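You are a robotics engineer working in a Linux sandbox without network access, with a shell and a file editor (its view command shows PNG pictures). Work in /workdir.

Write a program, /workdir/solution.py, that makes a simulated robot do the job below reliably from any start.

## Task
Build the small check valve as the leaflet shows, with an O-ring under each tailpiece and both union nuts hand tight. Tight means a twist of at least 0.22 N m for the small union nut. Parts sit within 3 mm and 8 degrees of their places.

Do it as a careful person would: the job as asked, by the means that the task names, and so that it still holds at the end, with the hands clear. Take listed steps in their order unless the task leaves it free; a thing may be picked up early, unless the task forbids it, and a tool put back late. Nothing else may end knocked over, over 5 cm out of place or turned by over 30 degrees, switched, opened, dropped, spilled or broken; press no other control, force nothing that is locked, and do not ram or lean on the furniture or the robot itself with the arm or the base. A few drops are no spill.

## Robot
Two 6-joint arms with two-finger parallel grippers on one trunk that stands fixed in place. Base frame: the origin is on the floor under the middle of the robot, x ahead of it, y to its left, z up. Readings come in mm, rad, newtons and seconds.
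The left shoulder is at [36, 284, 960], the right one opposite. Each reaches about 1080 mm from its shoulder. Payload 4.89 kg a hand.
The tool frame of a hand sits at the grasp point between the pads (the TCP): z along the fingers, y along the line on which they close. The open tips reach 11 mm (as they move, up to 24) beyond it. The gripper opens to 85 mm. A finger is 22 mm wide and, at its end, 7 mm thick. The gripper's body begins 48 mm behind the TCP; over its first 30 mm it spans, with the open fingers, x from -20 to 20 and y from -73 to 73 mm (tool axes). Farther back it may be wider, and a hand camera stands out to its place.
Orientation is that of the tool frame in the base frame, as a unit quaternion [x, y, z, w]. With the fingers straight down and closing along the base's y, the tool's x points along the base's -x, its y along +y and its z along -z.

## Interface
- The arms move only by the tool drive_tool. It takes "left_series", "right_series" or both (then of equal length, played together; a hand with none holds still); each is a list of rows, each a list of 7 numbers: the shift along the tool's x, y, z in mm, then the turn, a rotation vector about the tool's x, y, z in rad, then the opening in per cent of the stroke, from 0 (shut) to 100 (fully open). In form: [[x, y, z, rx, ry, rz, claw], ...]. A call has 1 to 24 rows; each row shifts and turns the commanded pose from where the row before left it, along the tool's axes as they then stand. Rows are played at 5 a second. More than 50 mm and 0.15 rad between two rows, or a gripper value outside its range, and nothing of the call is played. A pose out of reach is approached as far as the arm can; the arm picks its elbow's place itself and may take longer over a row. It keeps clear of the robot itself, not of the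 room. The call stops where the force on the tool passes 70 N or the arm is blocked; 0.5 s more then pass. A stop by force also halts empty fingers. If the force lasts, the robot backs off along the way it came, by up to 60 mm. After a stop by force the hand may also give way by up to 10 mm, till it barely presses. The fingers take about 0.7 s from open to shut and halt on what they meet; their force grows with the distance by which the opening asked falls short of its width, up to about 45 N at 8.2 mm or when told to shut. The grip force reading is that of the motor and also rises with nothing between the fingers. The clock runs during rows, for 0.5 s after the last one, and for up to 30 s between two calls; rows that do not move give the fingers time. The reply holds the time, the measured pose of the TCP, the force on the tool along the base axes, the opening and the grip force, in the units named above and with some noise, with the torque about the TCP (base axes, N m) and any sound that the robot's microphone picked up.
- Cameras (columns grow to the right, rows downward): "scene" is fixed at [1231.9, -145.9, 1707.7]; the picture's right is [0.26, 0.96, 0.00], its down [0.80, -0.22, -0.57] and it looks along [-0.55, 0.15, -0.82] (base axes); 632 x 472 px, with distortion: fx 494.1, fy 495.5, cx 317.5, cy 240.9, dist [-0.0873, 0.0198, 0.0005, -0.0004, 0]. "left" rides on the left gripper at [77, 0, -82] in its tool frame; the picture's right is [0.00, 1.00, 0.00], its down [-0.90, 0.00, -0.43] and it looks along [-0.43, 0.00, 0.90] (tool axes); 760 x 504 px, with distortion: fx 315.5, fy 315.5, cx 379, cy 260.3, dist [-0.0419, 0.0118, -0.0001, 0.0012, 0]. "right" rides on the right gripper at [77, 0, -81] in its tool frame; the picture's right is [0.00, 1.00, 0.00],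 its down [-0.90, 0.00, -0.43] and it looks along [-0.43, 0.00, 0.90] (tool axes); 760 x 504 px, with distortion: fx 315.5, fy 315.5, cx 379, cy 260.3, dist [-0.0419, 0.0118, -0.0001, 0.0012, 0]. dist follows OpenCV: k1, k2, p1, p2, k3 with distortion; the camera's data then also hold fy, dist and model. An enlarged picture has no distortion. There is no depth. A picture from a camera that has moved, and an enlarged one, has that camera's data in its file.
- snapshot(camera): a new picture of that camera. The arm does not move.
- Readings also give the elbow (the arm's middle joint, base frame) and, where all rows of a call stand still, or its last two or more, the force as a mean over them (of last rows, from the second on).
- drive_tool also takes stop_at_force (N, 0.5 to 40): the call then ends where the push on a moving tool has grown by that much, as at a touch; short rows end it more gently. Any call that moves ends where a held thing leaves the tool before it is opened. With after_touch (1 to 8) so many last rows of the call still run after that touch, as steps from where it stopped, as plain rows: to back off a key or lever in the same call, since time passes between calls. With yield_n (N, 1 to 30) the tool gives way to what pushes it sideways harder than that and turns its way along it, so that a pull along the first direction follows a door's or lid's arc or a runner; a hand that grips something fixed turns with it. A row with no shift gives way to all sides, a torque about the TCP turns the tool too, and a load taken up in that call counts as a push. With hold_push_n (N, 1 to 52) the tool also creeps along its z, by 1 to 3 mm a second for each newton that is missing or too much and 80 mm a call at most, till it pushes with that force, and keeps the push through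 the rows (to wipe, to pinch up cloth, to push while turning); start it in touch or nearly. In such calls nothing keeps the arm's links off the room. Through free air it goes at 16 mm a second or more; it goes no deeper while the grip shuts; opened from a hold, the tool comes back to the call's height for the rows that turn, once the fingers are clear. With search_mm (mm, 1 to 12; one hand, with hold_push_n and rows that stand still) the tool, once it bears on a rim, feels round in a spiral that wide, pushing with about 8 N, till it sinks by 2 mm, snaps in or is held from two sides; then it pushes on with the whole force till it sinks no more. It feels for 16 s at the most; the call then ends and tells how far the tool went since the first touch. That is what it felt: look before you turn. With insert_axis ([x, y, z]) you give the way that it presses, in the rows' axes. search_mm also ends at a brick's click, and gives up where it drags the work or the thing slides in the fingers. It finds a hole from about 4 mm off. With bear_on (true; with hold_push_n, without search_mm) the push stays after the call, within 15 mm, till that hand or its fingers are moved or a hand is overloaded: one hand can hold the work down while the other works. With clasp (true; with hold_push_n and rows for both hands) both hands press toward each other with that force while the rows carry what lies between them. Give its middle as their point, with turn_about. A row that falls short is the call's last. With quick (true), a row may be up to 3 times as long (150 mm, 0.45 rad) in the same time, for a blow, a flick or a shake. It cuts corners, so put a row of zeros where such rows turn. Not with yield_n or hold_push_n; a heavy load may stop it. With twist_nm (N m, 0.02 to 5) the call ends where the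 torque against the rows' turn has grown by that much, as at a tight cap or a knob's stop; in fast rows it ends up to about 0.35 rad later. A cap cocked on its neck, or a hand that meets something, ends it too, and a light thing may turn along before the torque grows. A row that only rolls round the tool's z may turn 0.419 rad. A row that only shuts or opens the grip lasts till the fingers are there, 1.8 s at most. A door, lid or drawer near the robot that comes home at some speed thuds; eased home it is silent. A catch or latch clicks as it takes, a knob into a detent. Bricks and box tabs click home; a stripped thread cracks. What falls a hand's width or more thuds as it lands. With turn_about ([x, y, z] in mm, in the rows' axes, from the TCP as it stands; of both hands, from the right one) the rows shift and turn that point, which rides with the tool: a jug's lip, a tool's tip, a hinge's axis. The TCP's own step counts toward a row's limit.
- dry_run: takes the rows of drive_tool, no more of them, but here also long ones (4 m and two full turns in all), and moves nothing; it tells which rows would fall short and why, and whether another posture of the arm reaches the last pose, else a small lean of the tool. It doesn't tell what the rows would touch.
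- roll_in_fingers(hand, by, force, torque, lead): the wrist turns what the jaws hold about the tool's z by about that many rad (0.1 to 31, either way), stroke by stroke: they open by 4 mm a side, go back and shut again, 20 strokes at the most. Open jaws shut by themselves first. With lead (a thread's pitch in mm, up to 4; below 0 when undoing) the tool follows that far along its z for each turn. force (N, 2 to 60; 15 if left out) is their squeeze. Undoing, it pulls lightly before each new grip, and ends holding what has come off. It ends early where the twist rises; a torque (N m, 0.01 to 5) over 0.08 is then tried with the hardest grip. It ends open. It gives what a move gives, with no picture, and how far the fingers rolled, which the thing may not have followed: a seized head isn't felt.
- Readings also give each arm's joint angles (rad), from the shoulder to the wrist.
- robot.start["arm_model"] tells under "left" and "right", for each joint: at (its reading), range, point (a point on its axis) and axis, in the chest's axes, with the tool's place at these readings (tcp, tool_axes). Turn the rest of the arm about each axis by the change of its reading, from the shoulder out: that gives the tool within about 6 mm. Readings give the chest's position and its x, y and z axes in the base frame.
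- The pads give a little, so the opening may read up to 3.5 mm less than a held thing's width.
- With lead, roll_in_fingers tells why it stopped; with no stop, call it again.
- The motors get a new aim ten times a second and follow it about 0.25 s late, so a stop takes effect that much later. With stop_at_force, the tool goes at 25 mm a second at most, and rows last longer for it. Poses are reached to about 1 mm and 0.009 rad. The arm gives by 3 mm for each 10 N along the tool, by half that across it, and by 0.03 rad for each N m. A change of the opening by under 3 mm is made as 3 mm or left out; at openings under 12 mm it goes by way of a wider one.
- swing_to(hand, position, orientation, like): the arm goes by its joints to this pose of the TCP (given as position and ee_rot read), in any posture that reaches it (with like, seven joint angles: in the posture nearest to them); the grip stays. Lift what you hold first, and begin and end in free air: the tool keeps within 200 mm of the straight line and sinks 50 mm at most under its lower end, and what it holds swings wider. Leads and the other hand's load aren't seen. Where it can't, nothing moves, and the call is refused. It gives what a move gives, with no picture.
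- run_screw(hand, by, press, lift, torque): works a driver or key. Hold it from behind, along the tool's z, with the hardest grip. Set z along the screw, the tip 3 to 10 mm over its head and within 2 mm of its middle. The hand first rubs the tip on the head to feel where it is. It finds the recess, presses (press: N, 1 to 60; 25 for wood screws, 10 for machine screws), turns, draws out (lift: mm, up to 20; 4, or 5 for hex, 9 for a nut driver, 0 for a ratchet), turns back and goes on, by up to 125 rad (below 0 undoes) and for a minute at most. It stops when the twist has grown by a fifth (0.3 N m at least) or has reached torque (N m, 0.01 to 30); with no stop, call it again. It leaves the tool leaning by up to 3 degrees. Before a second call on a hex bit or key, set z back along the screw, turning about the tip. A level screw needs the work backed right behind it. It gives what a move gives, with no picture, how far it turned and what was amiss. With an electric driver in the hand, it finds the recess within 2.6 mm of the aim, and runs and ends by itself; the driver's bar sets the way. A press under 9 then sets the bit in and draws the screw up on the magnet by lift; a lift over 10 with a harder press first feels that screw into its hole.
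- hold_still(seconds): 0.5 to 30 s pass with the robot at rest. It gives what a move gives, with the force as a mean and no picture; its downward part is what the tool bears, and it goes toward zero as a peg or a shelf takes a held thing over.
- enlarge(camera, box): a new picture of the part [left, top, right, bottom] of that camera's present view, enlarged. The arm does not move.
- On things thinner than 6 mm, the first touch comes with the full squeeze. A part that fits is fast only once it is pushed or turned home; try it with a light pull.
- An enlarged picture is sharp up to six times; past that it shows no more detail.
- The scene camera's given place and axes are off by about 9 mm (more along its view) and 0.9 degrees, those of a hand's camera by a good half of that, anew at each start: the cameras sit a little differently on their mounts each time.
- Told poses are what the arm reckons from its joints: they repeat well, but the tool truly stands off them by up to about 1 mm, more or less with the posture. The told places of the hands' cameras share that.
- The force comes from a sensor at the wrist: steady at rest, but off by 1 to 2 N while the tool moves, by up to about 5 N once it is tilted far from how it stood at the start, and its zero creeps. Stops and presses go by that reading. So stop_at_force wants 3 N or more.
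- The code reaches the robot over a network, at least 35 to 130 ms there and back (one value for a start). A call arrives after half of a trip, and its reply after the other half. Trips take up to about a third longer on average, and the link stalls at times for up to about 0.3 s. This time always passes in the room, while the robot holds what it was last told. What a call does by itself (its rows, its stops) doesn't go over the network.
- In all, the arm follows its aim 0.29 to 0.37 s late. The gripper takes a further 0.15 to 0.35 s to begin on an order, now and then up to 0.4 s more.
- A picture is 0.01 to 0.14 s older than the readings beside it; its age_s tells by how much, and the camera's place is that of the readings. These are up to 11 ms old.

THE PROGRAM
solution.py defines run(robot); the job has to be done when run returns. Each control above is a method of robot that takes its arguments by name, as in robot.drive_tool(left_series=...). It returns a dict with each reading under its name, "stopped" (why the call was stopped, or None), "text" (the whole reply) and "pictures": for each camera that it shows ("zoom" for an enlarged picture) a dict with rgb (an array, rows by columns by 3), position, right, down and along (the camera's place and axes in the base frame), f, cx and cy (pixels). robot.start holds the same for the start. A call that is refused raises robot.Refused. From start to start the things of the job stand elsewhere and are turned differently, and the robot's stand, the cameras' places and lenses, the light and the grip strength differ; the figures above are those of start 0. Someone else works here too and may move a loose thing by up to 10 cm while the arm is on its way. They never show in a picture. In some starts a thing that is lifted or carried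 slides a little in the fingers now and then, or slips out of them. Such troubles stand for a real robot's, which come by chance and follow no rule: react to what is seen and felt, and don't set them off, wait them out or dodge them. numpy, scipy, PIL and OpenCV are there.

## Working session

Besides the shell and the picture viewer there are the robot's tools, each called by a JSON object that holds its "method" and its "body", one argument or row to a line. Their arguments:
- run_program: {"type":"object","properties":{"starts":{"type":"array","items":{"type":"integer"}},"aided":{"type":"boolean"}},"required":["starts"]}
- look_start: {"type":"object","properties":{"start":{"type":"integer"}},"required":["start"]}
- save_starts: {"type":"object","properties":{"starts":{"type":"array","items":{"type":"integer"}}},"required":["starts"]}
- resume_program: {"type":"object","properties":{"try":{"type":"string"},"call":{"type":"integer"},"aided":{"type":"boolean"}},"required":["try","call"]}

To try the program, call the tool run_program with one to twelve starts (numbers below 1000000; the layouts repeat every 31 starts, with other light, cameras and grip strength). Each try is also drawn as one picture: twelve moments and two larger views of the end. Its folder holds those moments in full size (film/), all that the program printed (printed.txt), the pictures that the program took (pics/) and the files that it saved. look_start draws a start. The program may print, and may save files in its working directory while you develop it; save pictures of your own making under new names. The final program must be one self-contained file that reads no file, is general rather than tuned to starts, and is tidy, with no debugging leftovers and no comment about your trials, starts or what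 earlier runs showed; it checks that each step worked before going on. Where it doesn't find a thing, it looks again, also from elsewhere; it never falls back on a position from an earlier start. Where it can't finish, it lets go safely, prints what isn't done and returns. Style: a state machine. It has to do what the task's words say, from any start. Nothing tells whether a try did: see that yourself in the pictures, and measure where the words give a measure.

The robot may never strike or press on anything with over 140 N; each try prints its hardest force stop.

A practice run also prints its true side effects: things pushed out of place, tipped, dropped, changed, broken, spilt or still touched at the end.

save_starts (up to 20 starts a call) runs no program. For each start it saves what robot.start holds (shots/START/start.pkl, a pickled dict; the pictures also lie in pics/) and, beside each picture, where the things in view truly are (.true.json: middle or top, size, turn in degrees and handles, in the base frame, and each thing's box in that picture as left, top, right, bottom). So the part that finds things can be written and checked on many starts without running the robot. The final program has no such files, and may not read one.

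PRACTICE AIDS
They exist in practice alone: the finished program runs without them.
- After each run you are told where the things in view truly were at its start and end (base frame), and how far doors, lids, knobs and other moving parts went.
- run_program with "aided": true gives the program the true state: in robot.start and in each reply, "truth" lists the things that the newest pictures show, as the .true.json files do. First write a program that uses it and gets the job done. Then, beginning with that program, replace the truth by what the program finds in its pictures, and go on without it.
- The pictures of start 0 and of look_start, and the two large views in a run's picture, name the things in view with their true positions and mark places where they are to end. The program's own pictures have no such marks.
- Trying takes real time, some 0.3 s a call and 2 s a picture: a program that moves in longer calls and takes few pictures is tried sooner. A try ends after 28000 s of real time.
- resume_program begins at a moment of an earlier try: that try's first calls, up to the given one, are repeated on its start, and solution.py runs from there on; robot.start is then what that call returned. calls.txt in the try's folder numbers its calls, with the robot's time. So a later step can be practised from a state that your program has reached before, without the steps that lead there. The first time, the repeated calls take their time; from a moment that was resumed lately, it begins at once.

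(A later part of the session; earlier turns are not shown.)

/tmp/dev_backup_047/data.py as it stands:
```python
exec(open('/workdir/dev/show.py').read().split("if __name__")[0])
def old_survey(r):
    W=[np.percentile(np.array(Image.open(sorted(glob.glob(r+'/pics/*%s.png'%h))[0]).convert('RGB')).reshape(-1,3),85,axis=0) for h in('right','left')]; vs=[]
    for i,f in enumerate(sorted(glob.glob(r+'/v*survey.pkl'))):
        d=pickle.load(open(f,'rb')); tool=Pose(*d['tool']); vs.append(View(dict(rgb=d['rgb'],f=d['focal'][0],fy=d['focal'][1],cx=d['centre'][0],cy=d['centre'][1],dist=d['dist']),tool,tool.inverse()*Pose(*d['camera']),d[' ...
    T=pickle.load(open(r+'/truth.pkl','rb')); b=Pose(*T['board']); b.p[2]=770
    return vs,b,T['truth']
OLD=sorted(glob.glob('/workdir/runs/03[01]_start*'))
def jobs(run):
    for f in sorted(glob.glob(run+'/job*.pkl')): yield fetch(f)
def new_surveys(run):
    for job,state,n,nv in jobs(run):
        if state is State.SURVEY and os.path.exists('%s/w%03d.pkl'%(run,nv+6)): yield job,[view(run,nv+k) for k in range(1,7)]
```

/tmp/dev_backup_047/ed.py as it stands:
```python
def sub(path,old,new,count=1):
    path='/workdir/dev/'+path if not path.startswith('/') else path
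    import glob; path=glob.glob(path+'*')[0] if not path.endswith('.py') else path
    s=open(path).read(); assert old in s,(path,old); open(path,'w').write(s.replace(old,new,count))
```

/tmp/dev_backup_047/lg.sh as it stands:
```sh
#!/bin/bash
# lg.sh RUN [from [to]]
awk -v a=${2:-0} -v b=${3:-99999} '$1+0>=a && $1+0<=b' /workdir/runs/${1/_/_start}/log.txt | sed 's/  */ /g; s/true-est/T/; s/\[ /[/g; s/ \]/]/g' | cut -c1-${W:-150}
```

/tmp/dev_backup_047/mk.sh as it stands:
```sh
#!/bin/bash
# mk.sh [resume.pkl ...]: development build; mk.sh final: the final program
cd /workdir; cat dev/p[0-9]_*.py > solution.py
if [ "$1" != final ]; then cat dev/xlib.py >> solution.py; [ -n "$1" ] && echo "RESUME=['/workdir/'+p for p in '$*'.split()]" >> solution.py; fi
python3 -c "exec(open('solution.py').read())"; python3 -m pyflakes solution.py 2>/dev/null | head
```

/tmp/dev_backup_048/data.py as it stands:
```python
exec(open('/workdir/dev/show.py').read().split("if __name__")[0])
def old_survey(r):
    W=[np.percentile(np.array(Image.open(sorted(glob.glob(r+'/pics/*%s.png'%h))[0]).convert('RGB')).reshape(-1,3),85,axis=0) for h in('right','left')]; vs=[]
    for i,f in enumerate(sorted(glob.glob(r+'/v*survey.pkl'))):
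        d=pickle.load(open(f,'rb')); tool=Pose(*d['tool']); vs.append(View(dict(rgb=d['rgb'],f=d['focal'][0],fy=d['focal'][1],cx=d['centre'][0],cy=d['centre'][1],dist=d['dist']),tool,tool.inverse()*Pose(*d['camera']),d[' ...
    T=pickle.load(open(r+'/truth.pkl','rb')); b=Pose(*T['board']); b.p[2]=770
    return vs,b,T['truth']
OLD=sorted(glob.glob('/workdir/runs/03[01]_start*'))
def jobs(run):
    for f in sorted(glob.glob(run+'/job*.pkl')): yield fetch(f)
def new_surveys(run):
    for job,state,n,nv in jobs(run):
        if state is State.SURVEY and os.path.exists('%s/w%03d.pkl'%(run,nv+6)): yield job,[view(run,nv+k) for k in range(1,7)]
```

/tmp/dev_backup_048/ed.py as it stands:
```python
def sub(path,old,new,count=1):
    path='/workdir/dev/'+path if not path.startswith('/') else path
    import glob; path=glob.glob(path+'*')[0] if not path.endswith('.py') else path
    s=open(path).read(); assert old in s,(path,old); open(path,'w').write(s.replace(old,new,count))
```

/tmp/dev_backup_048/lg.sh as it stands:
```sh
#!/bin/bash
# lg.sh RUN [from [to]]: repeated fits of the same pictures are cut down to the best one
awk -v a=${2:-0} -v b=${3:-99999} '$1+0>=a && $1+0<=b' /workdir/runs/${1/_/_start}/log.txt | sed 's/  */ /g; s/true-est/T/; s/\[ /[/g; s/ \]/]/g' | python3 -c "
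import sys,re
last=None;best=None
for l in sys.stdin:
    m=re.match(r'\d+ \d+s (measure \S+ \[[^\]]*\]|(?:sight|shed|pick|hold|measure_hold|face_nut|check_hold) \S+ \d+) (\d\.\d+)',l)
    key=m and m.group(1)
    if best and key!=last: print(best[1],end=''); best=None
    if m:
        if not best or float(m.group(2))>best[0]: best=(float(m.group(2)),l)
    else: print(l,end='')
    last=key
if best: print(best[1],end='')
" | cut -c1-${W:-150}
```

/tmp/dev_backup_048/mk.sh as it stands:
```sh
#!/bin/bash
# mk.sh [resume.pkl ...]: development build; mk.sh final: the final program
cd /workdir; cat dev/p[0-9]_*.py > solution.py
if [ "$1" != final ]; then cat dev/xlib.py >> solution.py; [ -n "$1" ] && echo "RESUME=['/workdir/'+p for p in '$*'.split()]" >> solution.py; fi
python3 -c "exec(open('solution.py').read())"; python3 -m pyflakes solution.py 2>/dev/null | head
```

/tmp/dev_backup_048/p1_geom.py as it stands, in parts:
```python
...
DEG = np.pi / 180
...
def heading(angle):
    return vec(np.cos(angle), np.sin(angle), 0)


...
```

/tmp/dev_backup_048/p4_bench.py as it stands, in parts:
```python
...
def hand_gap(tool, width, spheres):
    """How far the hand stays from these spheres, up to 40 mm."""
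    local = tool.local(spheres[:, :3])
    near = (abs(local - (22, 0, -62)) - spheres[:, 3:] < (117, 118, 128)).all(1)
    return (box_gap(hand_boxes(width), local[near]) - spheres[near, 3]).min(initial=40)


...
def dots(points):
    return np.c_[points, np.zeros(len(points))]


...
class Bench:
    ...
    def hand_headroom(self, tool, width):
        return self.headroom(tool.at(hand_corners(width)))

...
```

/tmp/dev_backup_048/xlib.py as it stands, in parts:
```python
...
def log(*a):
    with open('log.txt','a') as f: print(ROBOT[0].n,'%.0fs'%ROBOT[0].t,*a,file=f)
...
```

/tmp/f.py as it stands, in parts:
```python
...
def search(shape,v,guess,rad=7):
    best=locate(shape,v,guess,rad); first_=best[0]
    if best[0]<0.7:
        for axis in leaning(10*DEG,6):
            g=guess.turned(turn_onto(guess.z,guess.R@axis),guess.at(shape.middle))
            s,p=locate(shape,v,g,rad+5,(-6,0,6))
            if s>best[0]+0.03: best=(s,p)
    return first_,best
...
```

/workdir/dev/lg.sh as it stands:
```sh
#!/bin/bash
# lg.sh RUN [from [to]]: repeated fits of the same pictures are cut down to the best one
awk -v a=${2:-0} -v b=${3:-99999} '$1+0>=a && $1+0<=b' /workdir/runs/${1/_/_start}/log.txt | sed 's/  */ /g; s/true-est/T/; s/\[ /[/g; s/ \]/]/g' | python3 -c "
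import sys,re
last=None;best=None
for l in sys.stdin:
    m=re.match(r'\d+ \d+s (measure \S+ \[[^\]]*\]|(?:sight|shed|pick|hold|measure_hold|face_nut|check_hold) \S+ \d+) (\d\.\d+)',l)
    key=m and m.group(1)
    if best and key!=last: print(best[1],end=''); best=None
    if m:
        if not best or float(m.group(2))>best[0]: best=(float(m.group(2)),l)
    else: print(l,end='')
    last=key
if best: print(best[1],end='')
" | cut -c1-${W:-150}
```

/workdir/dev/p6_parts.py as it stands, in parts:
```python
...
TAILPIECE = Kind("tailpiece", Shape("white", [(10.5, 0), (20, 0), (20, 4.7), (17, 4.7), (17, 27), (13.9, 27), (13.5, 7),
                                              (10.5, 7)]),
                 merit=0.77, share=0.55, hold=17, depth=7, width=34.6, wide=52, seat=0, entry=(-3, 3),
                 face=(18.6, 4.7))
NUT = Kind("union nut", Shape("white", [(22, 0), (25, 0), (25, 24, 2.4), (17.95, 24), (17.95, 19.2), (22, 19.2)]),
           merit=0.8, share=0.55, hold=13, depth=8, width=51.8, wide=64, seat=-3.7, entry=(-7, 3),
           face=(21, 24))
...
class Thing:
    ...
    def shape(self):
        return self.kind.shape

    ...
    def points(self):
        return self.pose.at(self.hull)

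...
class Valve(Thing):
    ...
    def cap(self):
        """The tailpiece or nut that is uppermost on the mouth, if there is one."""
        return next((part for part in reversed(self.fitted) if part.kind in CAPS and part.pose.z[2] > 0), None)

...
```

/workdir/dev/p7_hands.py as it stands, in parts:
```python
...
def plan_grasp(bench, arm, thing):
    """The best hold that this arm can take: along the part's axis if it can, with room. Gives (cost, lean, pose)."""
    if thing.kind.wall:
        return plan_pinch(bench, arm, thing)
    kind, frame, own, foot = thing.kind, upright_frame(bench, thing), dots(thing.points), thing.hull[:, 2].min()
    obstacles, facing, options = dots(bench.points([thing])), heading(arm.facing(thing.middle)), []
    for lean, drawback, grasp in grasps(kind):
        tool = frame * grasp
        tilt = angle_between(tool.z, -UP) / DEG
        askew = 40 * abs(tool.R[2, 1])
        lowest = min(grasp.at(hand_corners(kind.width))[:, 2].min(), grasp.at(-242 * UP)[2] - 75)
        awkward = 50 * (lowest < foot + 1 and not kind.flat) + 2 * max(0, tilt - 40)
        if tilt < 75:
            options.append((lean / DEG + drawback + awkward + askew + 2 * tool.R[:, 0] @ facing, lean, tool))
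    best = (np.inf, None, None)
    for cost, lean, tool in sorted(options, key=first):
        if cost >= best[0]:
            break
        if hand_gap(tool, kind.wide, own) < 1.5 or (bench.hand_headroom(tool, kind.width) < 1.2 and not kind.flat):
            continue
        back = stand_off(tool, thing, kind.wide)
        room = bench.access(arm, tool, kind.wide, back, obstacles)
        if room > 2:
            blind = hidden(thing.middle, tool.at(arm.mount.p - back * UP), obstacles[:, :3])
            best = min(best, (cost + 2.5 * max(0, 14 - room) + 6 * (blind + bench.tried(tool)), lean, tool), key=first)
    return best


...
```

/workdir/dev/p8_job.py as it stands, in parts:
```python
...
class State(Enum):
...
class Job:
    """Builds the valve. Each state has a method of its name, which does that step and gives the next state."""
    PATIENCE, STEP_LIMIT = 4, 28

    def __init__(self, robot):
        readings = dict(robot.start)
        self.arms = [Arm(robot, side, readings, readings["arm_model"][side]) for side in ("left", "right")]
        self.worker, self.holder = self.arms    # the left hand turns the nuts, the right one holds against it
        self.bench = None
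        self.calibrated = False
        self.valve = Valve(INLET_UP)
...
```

```bash
cd /workdir; for r in 045_97 047_51 047_54 047_58 048_78; do echo "#### $r"; W=150 dev/lg.sh $r | grep 'O.RING\|O-ring\|!!' | grep -v '== \(SURVEY\|RECOVER\|STAND\|TURN\|CHECK\|INSERT\|FETCH\)' | tail -n 22 | grep 'PRINT\|!!\|shed\|sight\|== ' | head -12; done
```

```text
#### 045_97
242 385s sight O_RING 64 0.99 d(tool) [0.1 0. -0.3] [-0.2 -10.4] w 6.4 T [0.4 0.4 -0.4] t0
250 398s sight O_RING 67 0.99 d(tool) [0.1 -0.1 0.1] [-0.2 -11.] w 6.4 T [0.9 0.2 -0.3] t0
256 404s shed O_RING 68 1.00 d(tool) [-0.6 -5. 2.6] [-0.3 -11.2] w 12.0 T [0.5 0.4 0.3] t0
264 415s == CENTRE O-ring
275 435s == PRESS O-ring
279 444s !! stopped in row 15 (right hand): the force on the tool changed by as mu snap
415 668s !! stopped in row 20 (left hand): the torque grew by the amount asked; th 
461 754s sight O_RING 103 0.97 d(tool) [0.2 -0.2 0.5] [-0.7 -0.5] w 4.8 T [-0.1 0.2 -0.5] t1
463 758s !! stopped in row 1 (left hand): the held thing left the tool; the comman thud
468 766s PRINT insert: the O-ring does not sit properly in the fingers
520 870s sight O_RING 117 0.98 d(tool) [-0.4 -1.2 -0.1] [3.7 -11.6] w 6.4 T [0.3 0.3 -0.2] t2
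528 882s sight O_RING 120 0.98 d(tool) [0. 0.1 0.1] [3.6 -12.] w 6.4 T [0.4 1. 0.5] t0
#### 047_51
327 515s PRINT check: the O-ring is not in its place
377 611s sight O_RING 92 0.97 d(tool) [-0.1 -0.8 -0.5] [0.3 -21.] w 6.0 T [-0.2 0.7 0.2] t1
385 626s sight O_RING 95 0.97 d(tool) [-0.1 0. 0.2] [0.3 -21.7] w 6.0 T [0.4 -0.1 -0.3] t1
391 633s shed O_RING 96 0.79 d(tool) [-0.2 2.3 5.2] [0.4 -22.2] w 12.0 T [0.4 -0.4 0.1] t0
399 644s == PRESS O-ring
403 653s !! stopped in row 15 (right hand): the force on the tool changed by as mu snap
545 896s !! stopped in row 2 (left hand): the torque grew by the amount asked; the 
600 999s sight O_RING 130 1.00 d(tool) [-0.4 -1.1 0.] [0.7 1.1] w 6.0 T [0.1 0.5 -1.4] t179
608 1012s sight O_RING 133 1.00 d(tool) [-0. 0.1 0.1] [0.5 1.] w 6.0 T [0.6 0.4 -1.8] t179
614 1019s shed O_RING 134 0.97 d(tool) [-0.6 -0.1 0.6] [1.6 1.1] w 12.0 T [-0.2 1.3 -1.2] t180
623 1031s == CENTRE O-ring
636 1057s == CENTRE O-ring
#### 047_54
478 790s sight O_RING 105 1.00 d(tool) [-0.3 -0.9 0.6] [-0.2 -10.4] w 6.3 T [-0.1 -0.4 0.3] t0
486 804s sight O_RING 108 1.00 d(tool) [0.1 -0. 0.2] [-0.2 -11.1] w 6.3 T [0.2 -0.6 -0.2] t1
492 811s shed O_RING 109 0.95 d(tool) [0.1 -0.2 3.1] [-0.3 -10.6] w 12.0 T [-0.6 0.2 0.1] t0
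500 824s == CENTRE O-ring
511 846s PRINT check: the O-ring is not in its place
562 943s sight O_RING 125 0.99 d(tool) [0.6 -1.3 -0.4] [-2.5 0.4] w 5.1 T [0.6 0.7 -0.2] t178
569 954s !! stopped in row 2 (right hand): the held thing left the tool; the comma thud
617 1046s sight O_RING 139 1.00 d(tool) [0.2 -0.4 0.3] [0. -0.2] w 6.0 T [0.6 0.1 -0.3] t180
625 1059s sight O_RING 142 1.00 d(tool) [-0. -0. 0.] [0.1 -0.3] w 6.0 T [0.8 0.2 -0.9] t180
633 1068s shed O_RING 143 0.76 d(tool) [0.3 0. 2.8] [2.2 0.7] w 12.0 T [0.1 0. -0.2] t180
641 1078s == PRESS O-ring
653 1098s !! stopped in row 1 (right hand): the held thing left the tool; the comma 
#### 047_58
469 852s sight O_RING 117 1.00 d(tool) [0.1 0.3 -0.1] [-0.3 -10.6] w 5.9 T [-0.6 0.1 -1.6] t1
477 867s sight O_RING 120 1.00 d(tool) [-0. 0.1 0.3] [-0.4 -11.5] w 5.9 T [-0.1 -0. -1.] t1
483 874s shed O_RING 121 0.97 d(tool) [-0. 2. 3.2] [0.1 -11.3] w 12.1 T [-1. 0.6 -0.2] t0
491 884s == PRESS O-ring
495 893s !! stopped in row 15 (right hand): the force on the tool changed by as mu snap
631 1129s !! stopped in row 21 (left hand): the torque grew by the amount asked; th 
676 1214s !! stopped in row 1 (left hand): the force on the tool passed its limit a 
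678 1217s PRINT fetch: no O-ring is at [707. 112. 773.]
729 1324s PRINT fetch: no O-ring is at [707. 109. 774.]
779 1422s PRINT fetch: no O-ring is at [707. 109. 773.]
812 1492s PRINT fetch: no O-ring is in sight
847 1570s PRINT fetch: no O-ring is in sight
#### 048_78
359 610s !! stopped in row 15 (right hand): the force on the tool changed by as mu snap
490 847s !! stopped in row 20 (left hand): the torque grew by the amount asked; th 
540 938s sight O_RING 121 0.97 d(tool) [-0.3 -0.5 -0.3] [-0.7 -10.2] w 6.5 T [0.7 0.5 -0.7] t0
548 951s sight O_RING 124 0.97 d(tool) [0.1 0. 0.2] [-0.7 -11.] w 6.5 T [-0.2 0.1 0.2] t1
555 960s shed O_RING 125 0.92 d(tool) [-0.4 0.4 0.] [-0.8 -11.1] w 12.0 T [0.2 0.4 -0.6] t0
563 970s == CENTRE O-ring
574 992s PRINT check: the O-ring is not in its place
664 1166s sight O_RING 150 0.98 d(tool) [-0.4 -0.3 0.1] [0.1 -0.2] w 6.0 T [0.1 -0.1 -0.3] t180
672 1178s sight O_RING 153 0.98 d(tool) [0. -0. 0.] [-0. -0.6] w 6.0 T [-0.1 0.9 0.2] t180
679 1186s shed O_RING 154 0.80 d(tool) [0.4 -0.3 5.8] [2.6 0.1] w 12.0 T [0.1 0.1 0.2] t180
687 1196s == PRESS O-ring
851 1479s !! stopped in row 21 (left hand): the torque grew by the amount asked; th 
```

```bash
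cd /workdir; cat > dev/e31.py <<'E'
import glob,re,sys
for run in sorted(sum((glob.glob('/workdir/runs/%s_start*'%a) for a in sys.argv[1:]),[])):
    try: L=[re.sub(' +',' ',l).strip().replace('[ ','[').replace(' ]',']') for l in open(run+'/log.txt')]
    except: continue
    for i,l in enumerate(L):
        if '== CENTRE' in l:
            rs=[m for m in L[i+1:i+8] if ' ring ' in m]
            nxt=[m for m in L[i+1:] if '== ' in m][:3]
            print(run[-12:],l.split()[0],' -> '.join(re.search(r'\[[^\]]*\] t \d+',m).group(0) for m in (rs[:1]+rs[-2:-1]+rs[-1:])),'tip',rs and re.search(r'tip (\[[^\]]*\])',rs[min(2,len(rs)-1)]).group(1),'|',nxt[1].split()[3] if len(nxt)>1 else '')
E
python3 dev/e31.py '04[4-8]' | cut -c1-160
```

```text
045_start104 508  tip [] | RECOVER
/045_start93 564  tip [] | PRESS
/045_start97 264  tip [] | PRESS
/047_start49 266 [5.2 1.5 -2.] t 0 -> [0.4 -2.2 -2.] t 0 -> [0.7 -1.2 -2.] t 0 tip [0.5 9.9 -0.7] | PRESS
/047_start50 284 [0.8 -4. -2.] t 0 -> [0.2 1. -1.] t 0 -> [0.2 1. -1.] t 0 tip [0.5 11.4 -0.5] | PRESS
/047_start51 316 [4. -1.1 -2.] t 0 -> [-12.9 -22.5 -6.] t 12 -> [-32.7 -42.7 102.] t 180 tip [-0.5 -10.1 -0.7] | RECOVER
/047_start51 623 [-1. -3.5 -1.] t 180 -> [-0.4 1.3 -1.] t 180 -> [-0.4 1.3 -1.] t 180 tip [-0.6 -9.1 0.2] | CENTRE
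/047_start51 636 [-0.1 -1.4 -1.] t 180 -> [-0.8 -0.6 1.] t 180 -> [-0.8 -0.6 1.] t 180 tip [-0.1 8.9 0.1] | PRESS
/047_start53 341 [4.2 -1.5 -2.] t 0 -> [1.2 -2.8 -2.] t 0 -> [1.2 -2.8 -2.] t 0 tip [0.1 9.6 -1.] | CENTRE
/047_start53 352 [3. 0.4 -2.] t 0 -> [-11.2 -7.4 -1.] t 41 -> [-13.5 -9.1 4.] t 68 tip [0.7 8.2 -0.9] | RECOVER
/047_start54 500 [-4.9 -0.8 -1.] t 0 -> [0. 0. 103.] t 180 -> [0. 0. 103.] t 180 tip [0.4 9.9 0.5] | RECOVER
/047_start56 268 [-3.2 -3.9 -2.] t 0 -> [-27.2 -54.7 102.] t 180 -> [-27.6 -54.5 102.] t 180 tip [-0.2 -2. 3.6] | RECOVER
/047_start57 290 [-3. -3. -2.] t 0 -> [-0.6 -0.8 -1.] t 0 -> [-0.6 -0.8 -1.] t 0 tip [0.6 -3.2 2.3] | PRESS
/047_start58 407 [4.6 3.6 -2.] t 0 -> [-17. 46.5 102.] t 180 -> [-17. 46.5 102.] t 180 tip [0.7 1. 2.1] | RECOVER
/048_start78 563 [4. 0.2 -1.] t 0 -> [0. 0. 103.] t 180 -> [0. 0. 103.] t 180 tip [-0.6 -9.7 0.2] | RECOVER
/048_start79 555 [0.8 -2.1 -1.] t 0 -> [0. 0. 103.] t 180 -> [0. 0. 103.] t 180 tip [0.2 -10. 0.6] | RECOVER
/048_start88 585 [1.1 -2. -1.] t 0 -> [0. 0. 0.] t 0 -> [0. 0. 0.] t 0 tip [-0.9 9.5 1.1] | PRESS
```

```bash
cd /workdir; grep -c FORCED runs/047_start5*/log.txt | tr '\n' ' '; echo; W=170 dev/lg.sh 048_83 | grep -B14 -A12 'proud' | grep -v 'SETBACK\|RECOVER'; grep -h 'proud' runs/04[0-9]_start*/log.txt | cut -c1-80
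```

```text
runs/047_start50/log.txt:1 runs/047_start51/log.txt:1 runs/047_start52/log.txt:0 runs/047_start53/log.txt:1 runs/047_start54/log.txt:1 runs/047_start55/log.txt:0 runs/047_start56/log.txt:1 runs/047_start57/log.txt:1 runs/047_start58/log.txt:1 
259 438s == INSERT O-ring
265 449s circles 15.67 [69, 70] 0.99 [690.3 -70. 874.3] d [0.1 -0.3]
265 449s FORCED
267 451s sight O_RING 71 1.00 d(tool) [-0.1 -0. 0.3] [0.9 -11.1] w 5.9 T [-0.7 0. 0.2] t1
269 455s feel insert True short [-0.2 0.3 1.2] at [671.3 -73.2 898.7] w 5.9
270 456s ring moved [3.9 -1.2 -4.] t 1 tip [4.3 13.8 -2.2] F 0.8 bt 0
271 458s ring grip [4.9 -1.3 -1.] t 0 tip [4.6 13.6 -2.4] F 0.7 bt 0
272 459s ring moved [4.9 -1.3 -1.] t 0 tip [4.8 16.6 -4.2] F 0.5 bt 0
273 459s shed O_RING 72 0.95 d(tool) [-0.1 0.5 2.1] [2. -10.6] w 11.9 T [-0.5 -0.2 -0.1] t0
275 461s == CHECK O-ring
281 470s circles 15.67 [73, 74] 0.84 [691.6 -74.1 874.3] d [1.2 -4.]
281 470s == PRESS O-ring
285 479s feel press True short [0.6 -0. 6.5] at [692.1 -74.1 900.4] w 28.0
292 492s feel press True short [0. -0.1 11.6] at [692.5 -74.5 900.5] w 28.0
293 493s PRINT press: the O-ring stands 2.7 mm proud
296 500s == SURVEY O-ring
319 544s survey n nut [971 -15 782] t0 | n nut [994 -111 782] t0 | piece [634 20 784] t0 | body [691 -69 822] t0 | piece [880 -166 780] t22 | -ring [565 -100 780] t0
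319 544s == STAND O-ring
319 544s == CHECK O-ring
325 560s circles 15.67 [81, 82] 0.88 [690.5 -69.7 874.3] d [-0.1 -0.9]
325 560s measure O_RING [81, 82] 0.90 [691.4 -74.7 874.7] d [1.6 -5.7 0.] [0.1 0.] T [-0.4 0.7 -1.] t0
325 560s == FETCH O-ring
332 571s measure O_RING [83, 84] 0.98 [691.5 -74.5 874.3] d [0.1 0.1 -0.4] [-0.4 -0.2] T [-0.5 0.5 -0.6] t0
332 571s grasp right cost 15 lean 0 tilt 0 0.0s
335 578s pick O_RING 85 1.00 d(tool) [0.3 0.2 0.3] [-0.2 0.2] w 12.2 T [-0.4 0.3 -0.4] t0
556 898s PRINT press: the O-ring stands 4.8 mm proud
288 465s PRINT press: the O-ring stands 2.9 mm proud
293 493s PRINT press: the O-ring stands 2.7 mm proud
```

```bash
cd /workdir; cat > /tmp/ed1.py <<'E'
exec(open('/workdir/dev/ed.py').read())
sub('p7_','''        if hand_gap(tool, kind.wide, own) < 1.5 or (bench.hand_headroom(tool, kind.width) < 1.2 and not kind.flat):
            continue
''','''        grounded = bench.hand_headroom(tool, kind.width) < 1.2 and not kind.flat
        if grounded or hand_gap(tool, kind.wide, own) < 1.5 or hand_gap(tool, kind.width - 5, fitted) < 0:
            continue
''')
sub('p7_','''    obstacles, facing, options = dots(bench.points([thing])), heading(arm.facing(thing.middle)), []
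    for lean, drawback''','''    obstacles, fitted = dots(bench.points([thing])), own[len(thing.shape.hull):]
    facing, options = heading(arm.facing(thing.middle)), []
    for lean, drawback''')
sub('p8_','PATIENCE, STEP_LIMIT = 4, 28','PATIENCE, STEP_LIMIT = 6, 44')
E
python3 /tmp/ed1.py; dev/mk.sh; cat > /tmp/e.py <<'E'
exec(open('/workdir/dev/data.py').read())
for run in ('048_start88','048_start82'):
  for j,st,n,nv in jobs('/workdir/runs/'+run):
    if st in (State.SCREW,State.STAND,State.FINISH) or st is State.FETCH and j.todo[0] in (NUT,TAILPIECE):
        if j.valve.pose is None or j.holder.held: continue
        c,l,t=plan_grasp(j.bench,j.worker,j.valve)
        print(n,st.name,len(j.valve.fitted),j.valve.cap() and j.valve.cap().kind.name,'t%.0f'%(j.valve.tilt/DEG),'%.0f'%c,l and round(l/DEG),end=' | ')
E
python3 /tmp/e.py
```

```text
61 STAND 0 None t90 117 75 | 85 STAND 0 None t0 -2 0.0 | 323 FETCH 5 None t0 -2 0.0 | 356 FETCH 6 tailpiece t0 40 35 | 396 SCREW 7 union nut t0 66 45 | 487 STAND 7 None t0 -2 0.0 | 605 FETCH 8 None t0 -2 0.0 | 639 FETCH 9 tailpiece t0 40 35 | 667 FETCH 9 tailpiece t0 40 35 | 703 SCREW 10 union nut t0 54 45 | 796 STAND 10 union nut t90 58 52 | 824 SCREW 10 union nut t0 60 45 | 882 STAND 10 union nut t0 75 52 | 889 FINISH 10 union nut t0 75 52 | 61 STAND 0 None t0 -2 0.0 | 83 STAND 0 None t0 -2 0.0 | 241 STAND 3 None t0 -2 0.0 | 381 FETCH 5 None t0 -2 0.0 | 414 FETCH 6 tailpiece t0 40 35 | 449 SCREW 7 union nut t0 69 45 | 533 STAND 7 None t0 -2 0.0 | 594 FETCH 8 None t0 -2 0.0 | 632 FETCH 9 tailpiece t0 40 35 | 655 FETCH 9 tailpiece t0 40 35 | 689 SCREW 10 union nut t0 66 45 | 776 STAND 10 union nut t0 75 52 | 783 FINISH 10 union nut t0 75 52 | 
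```

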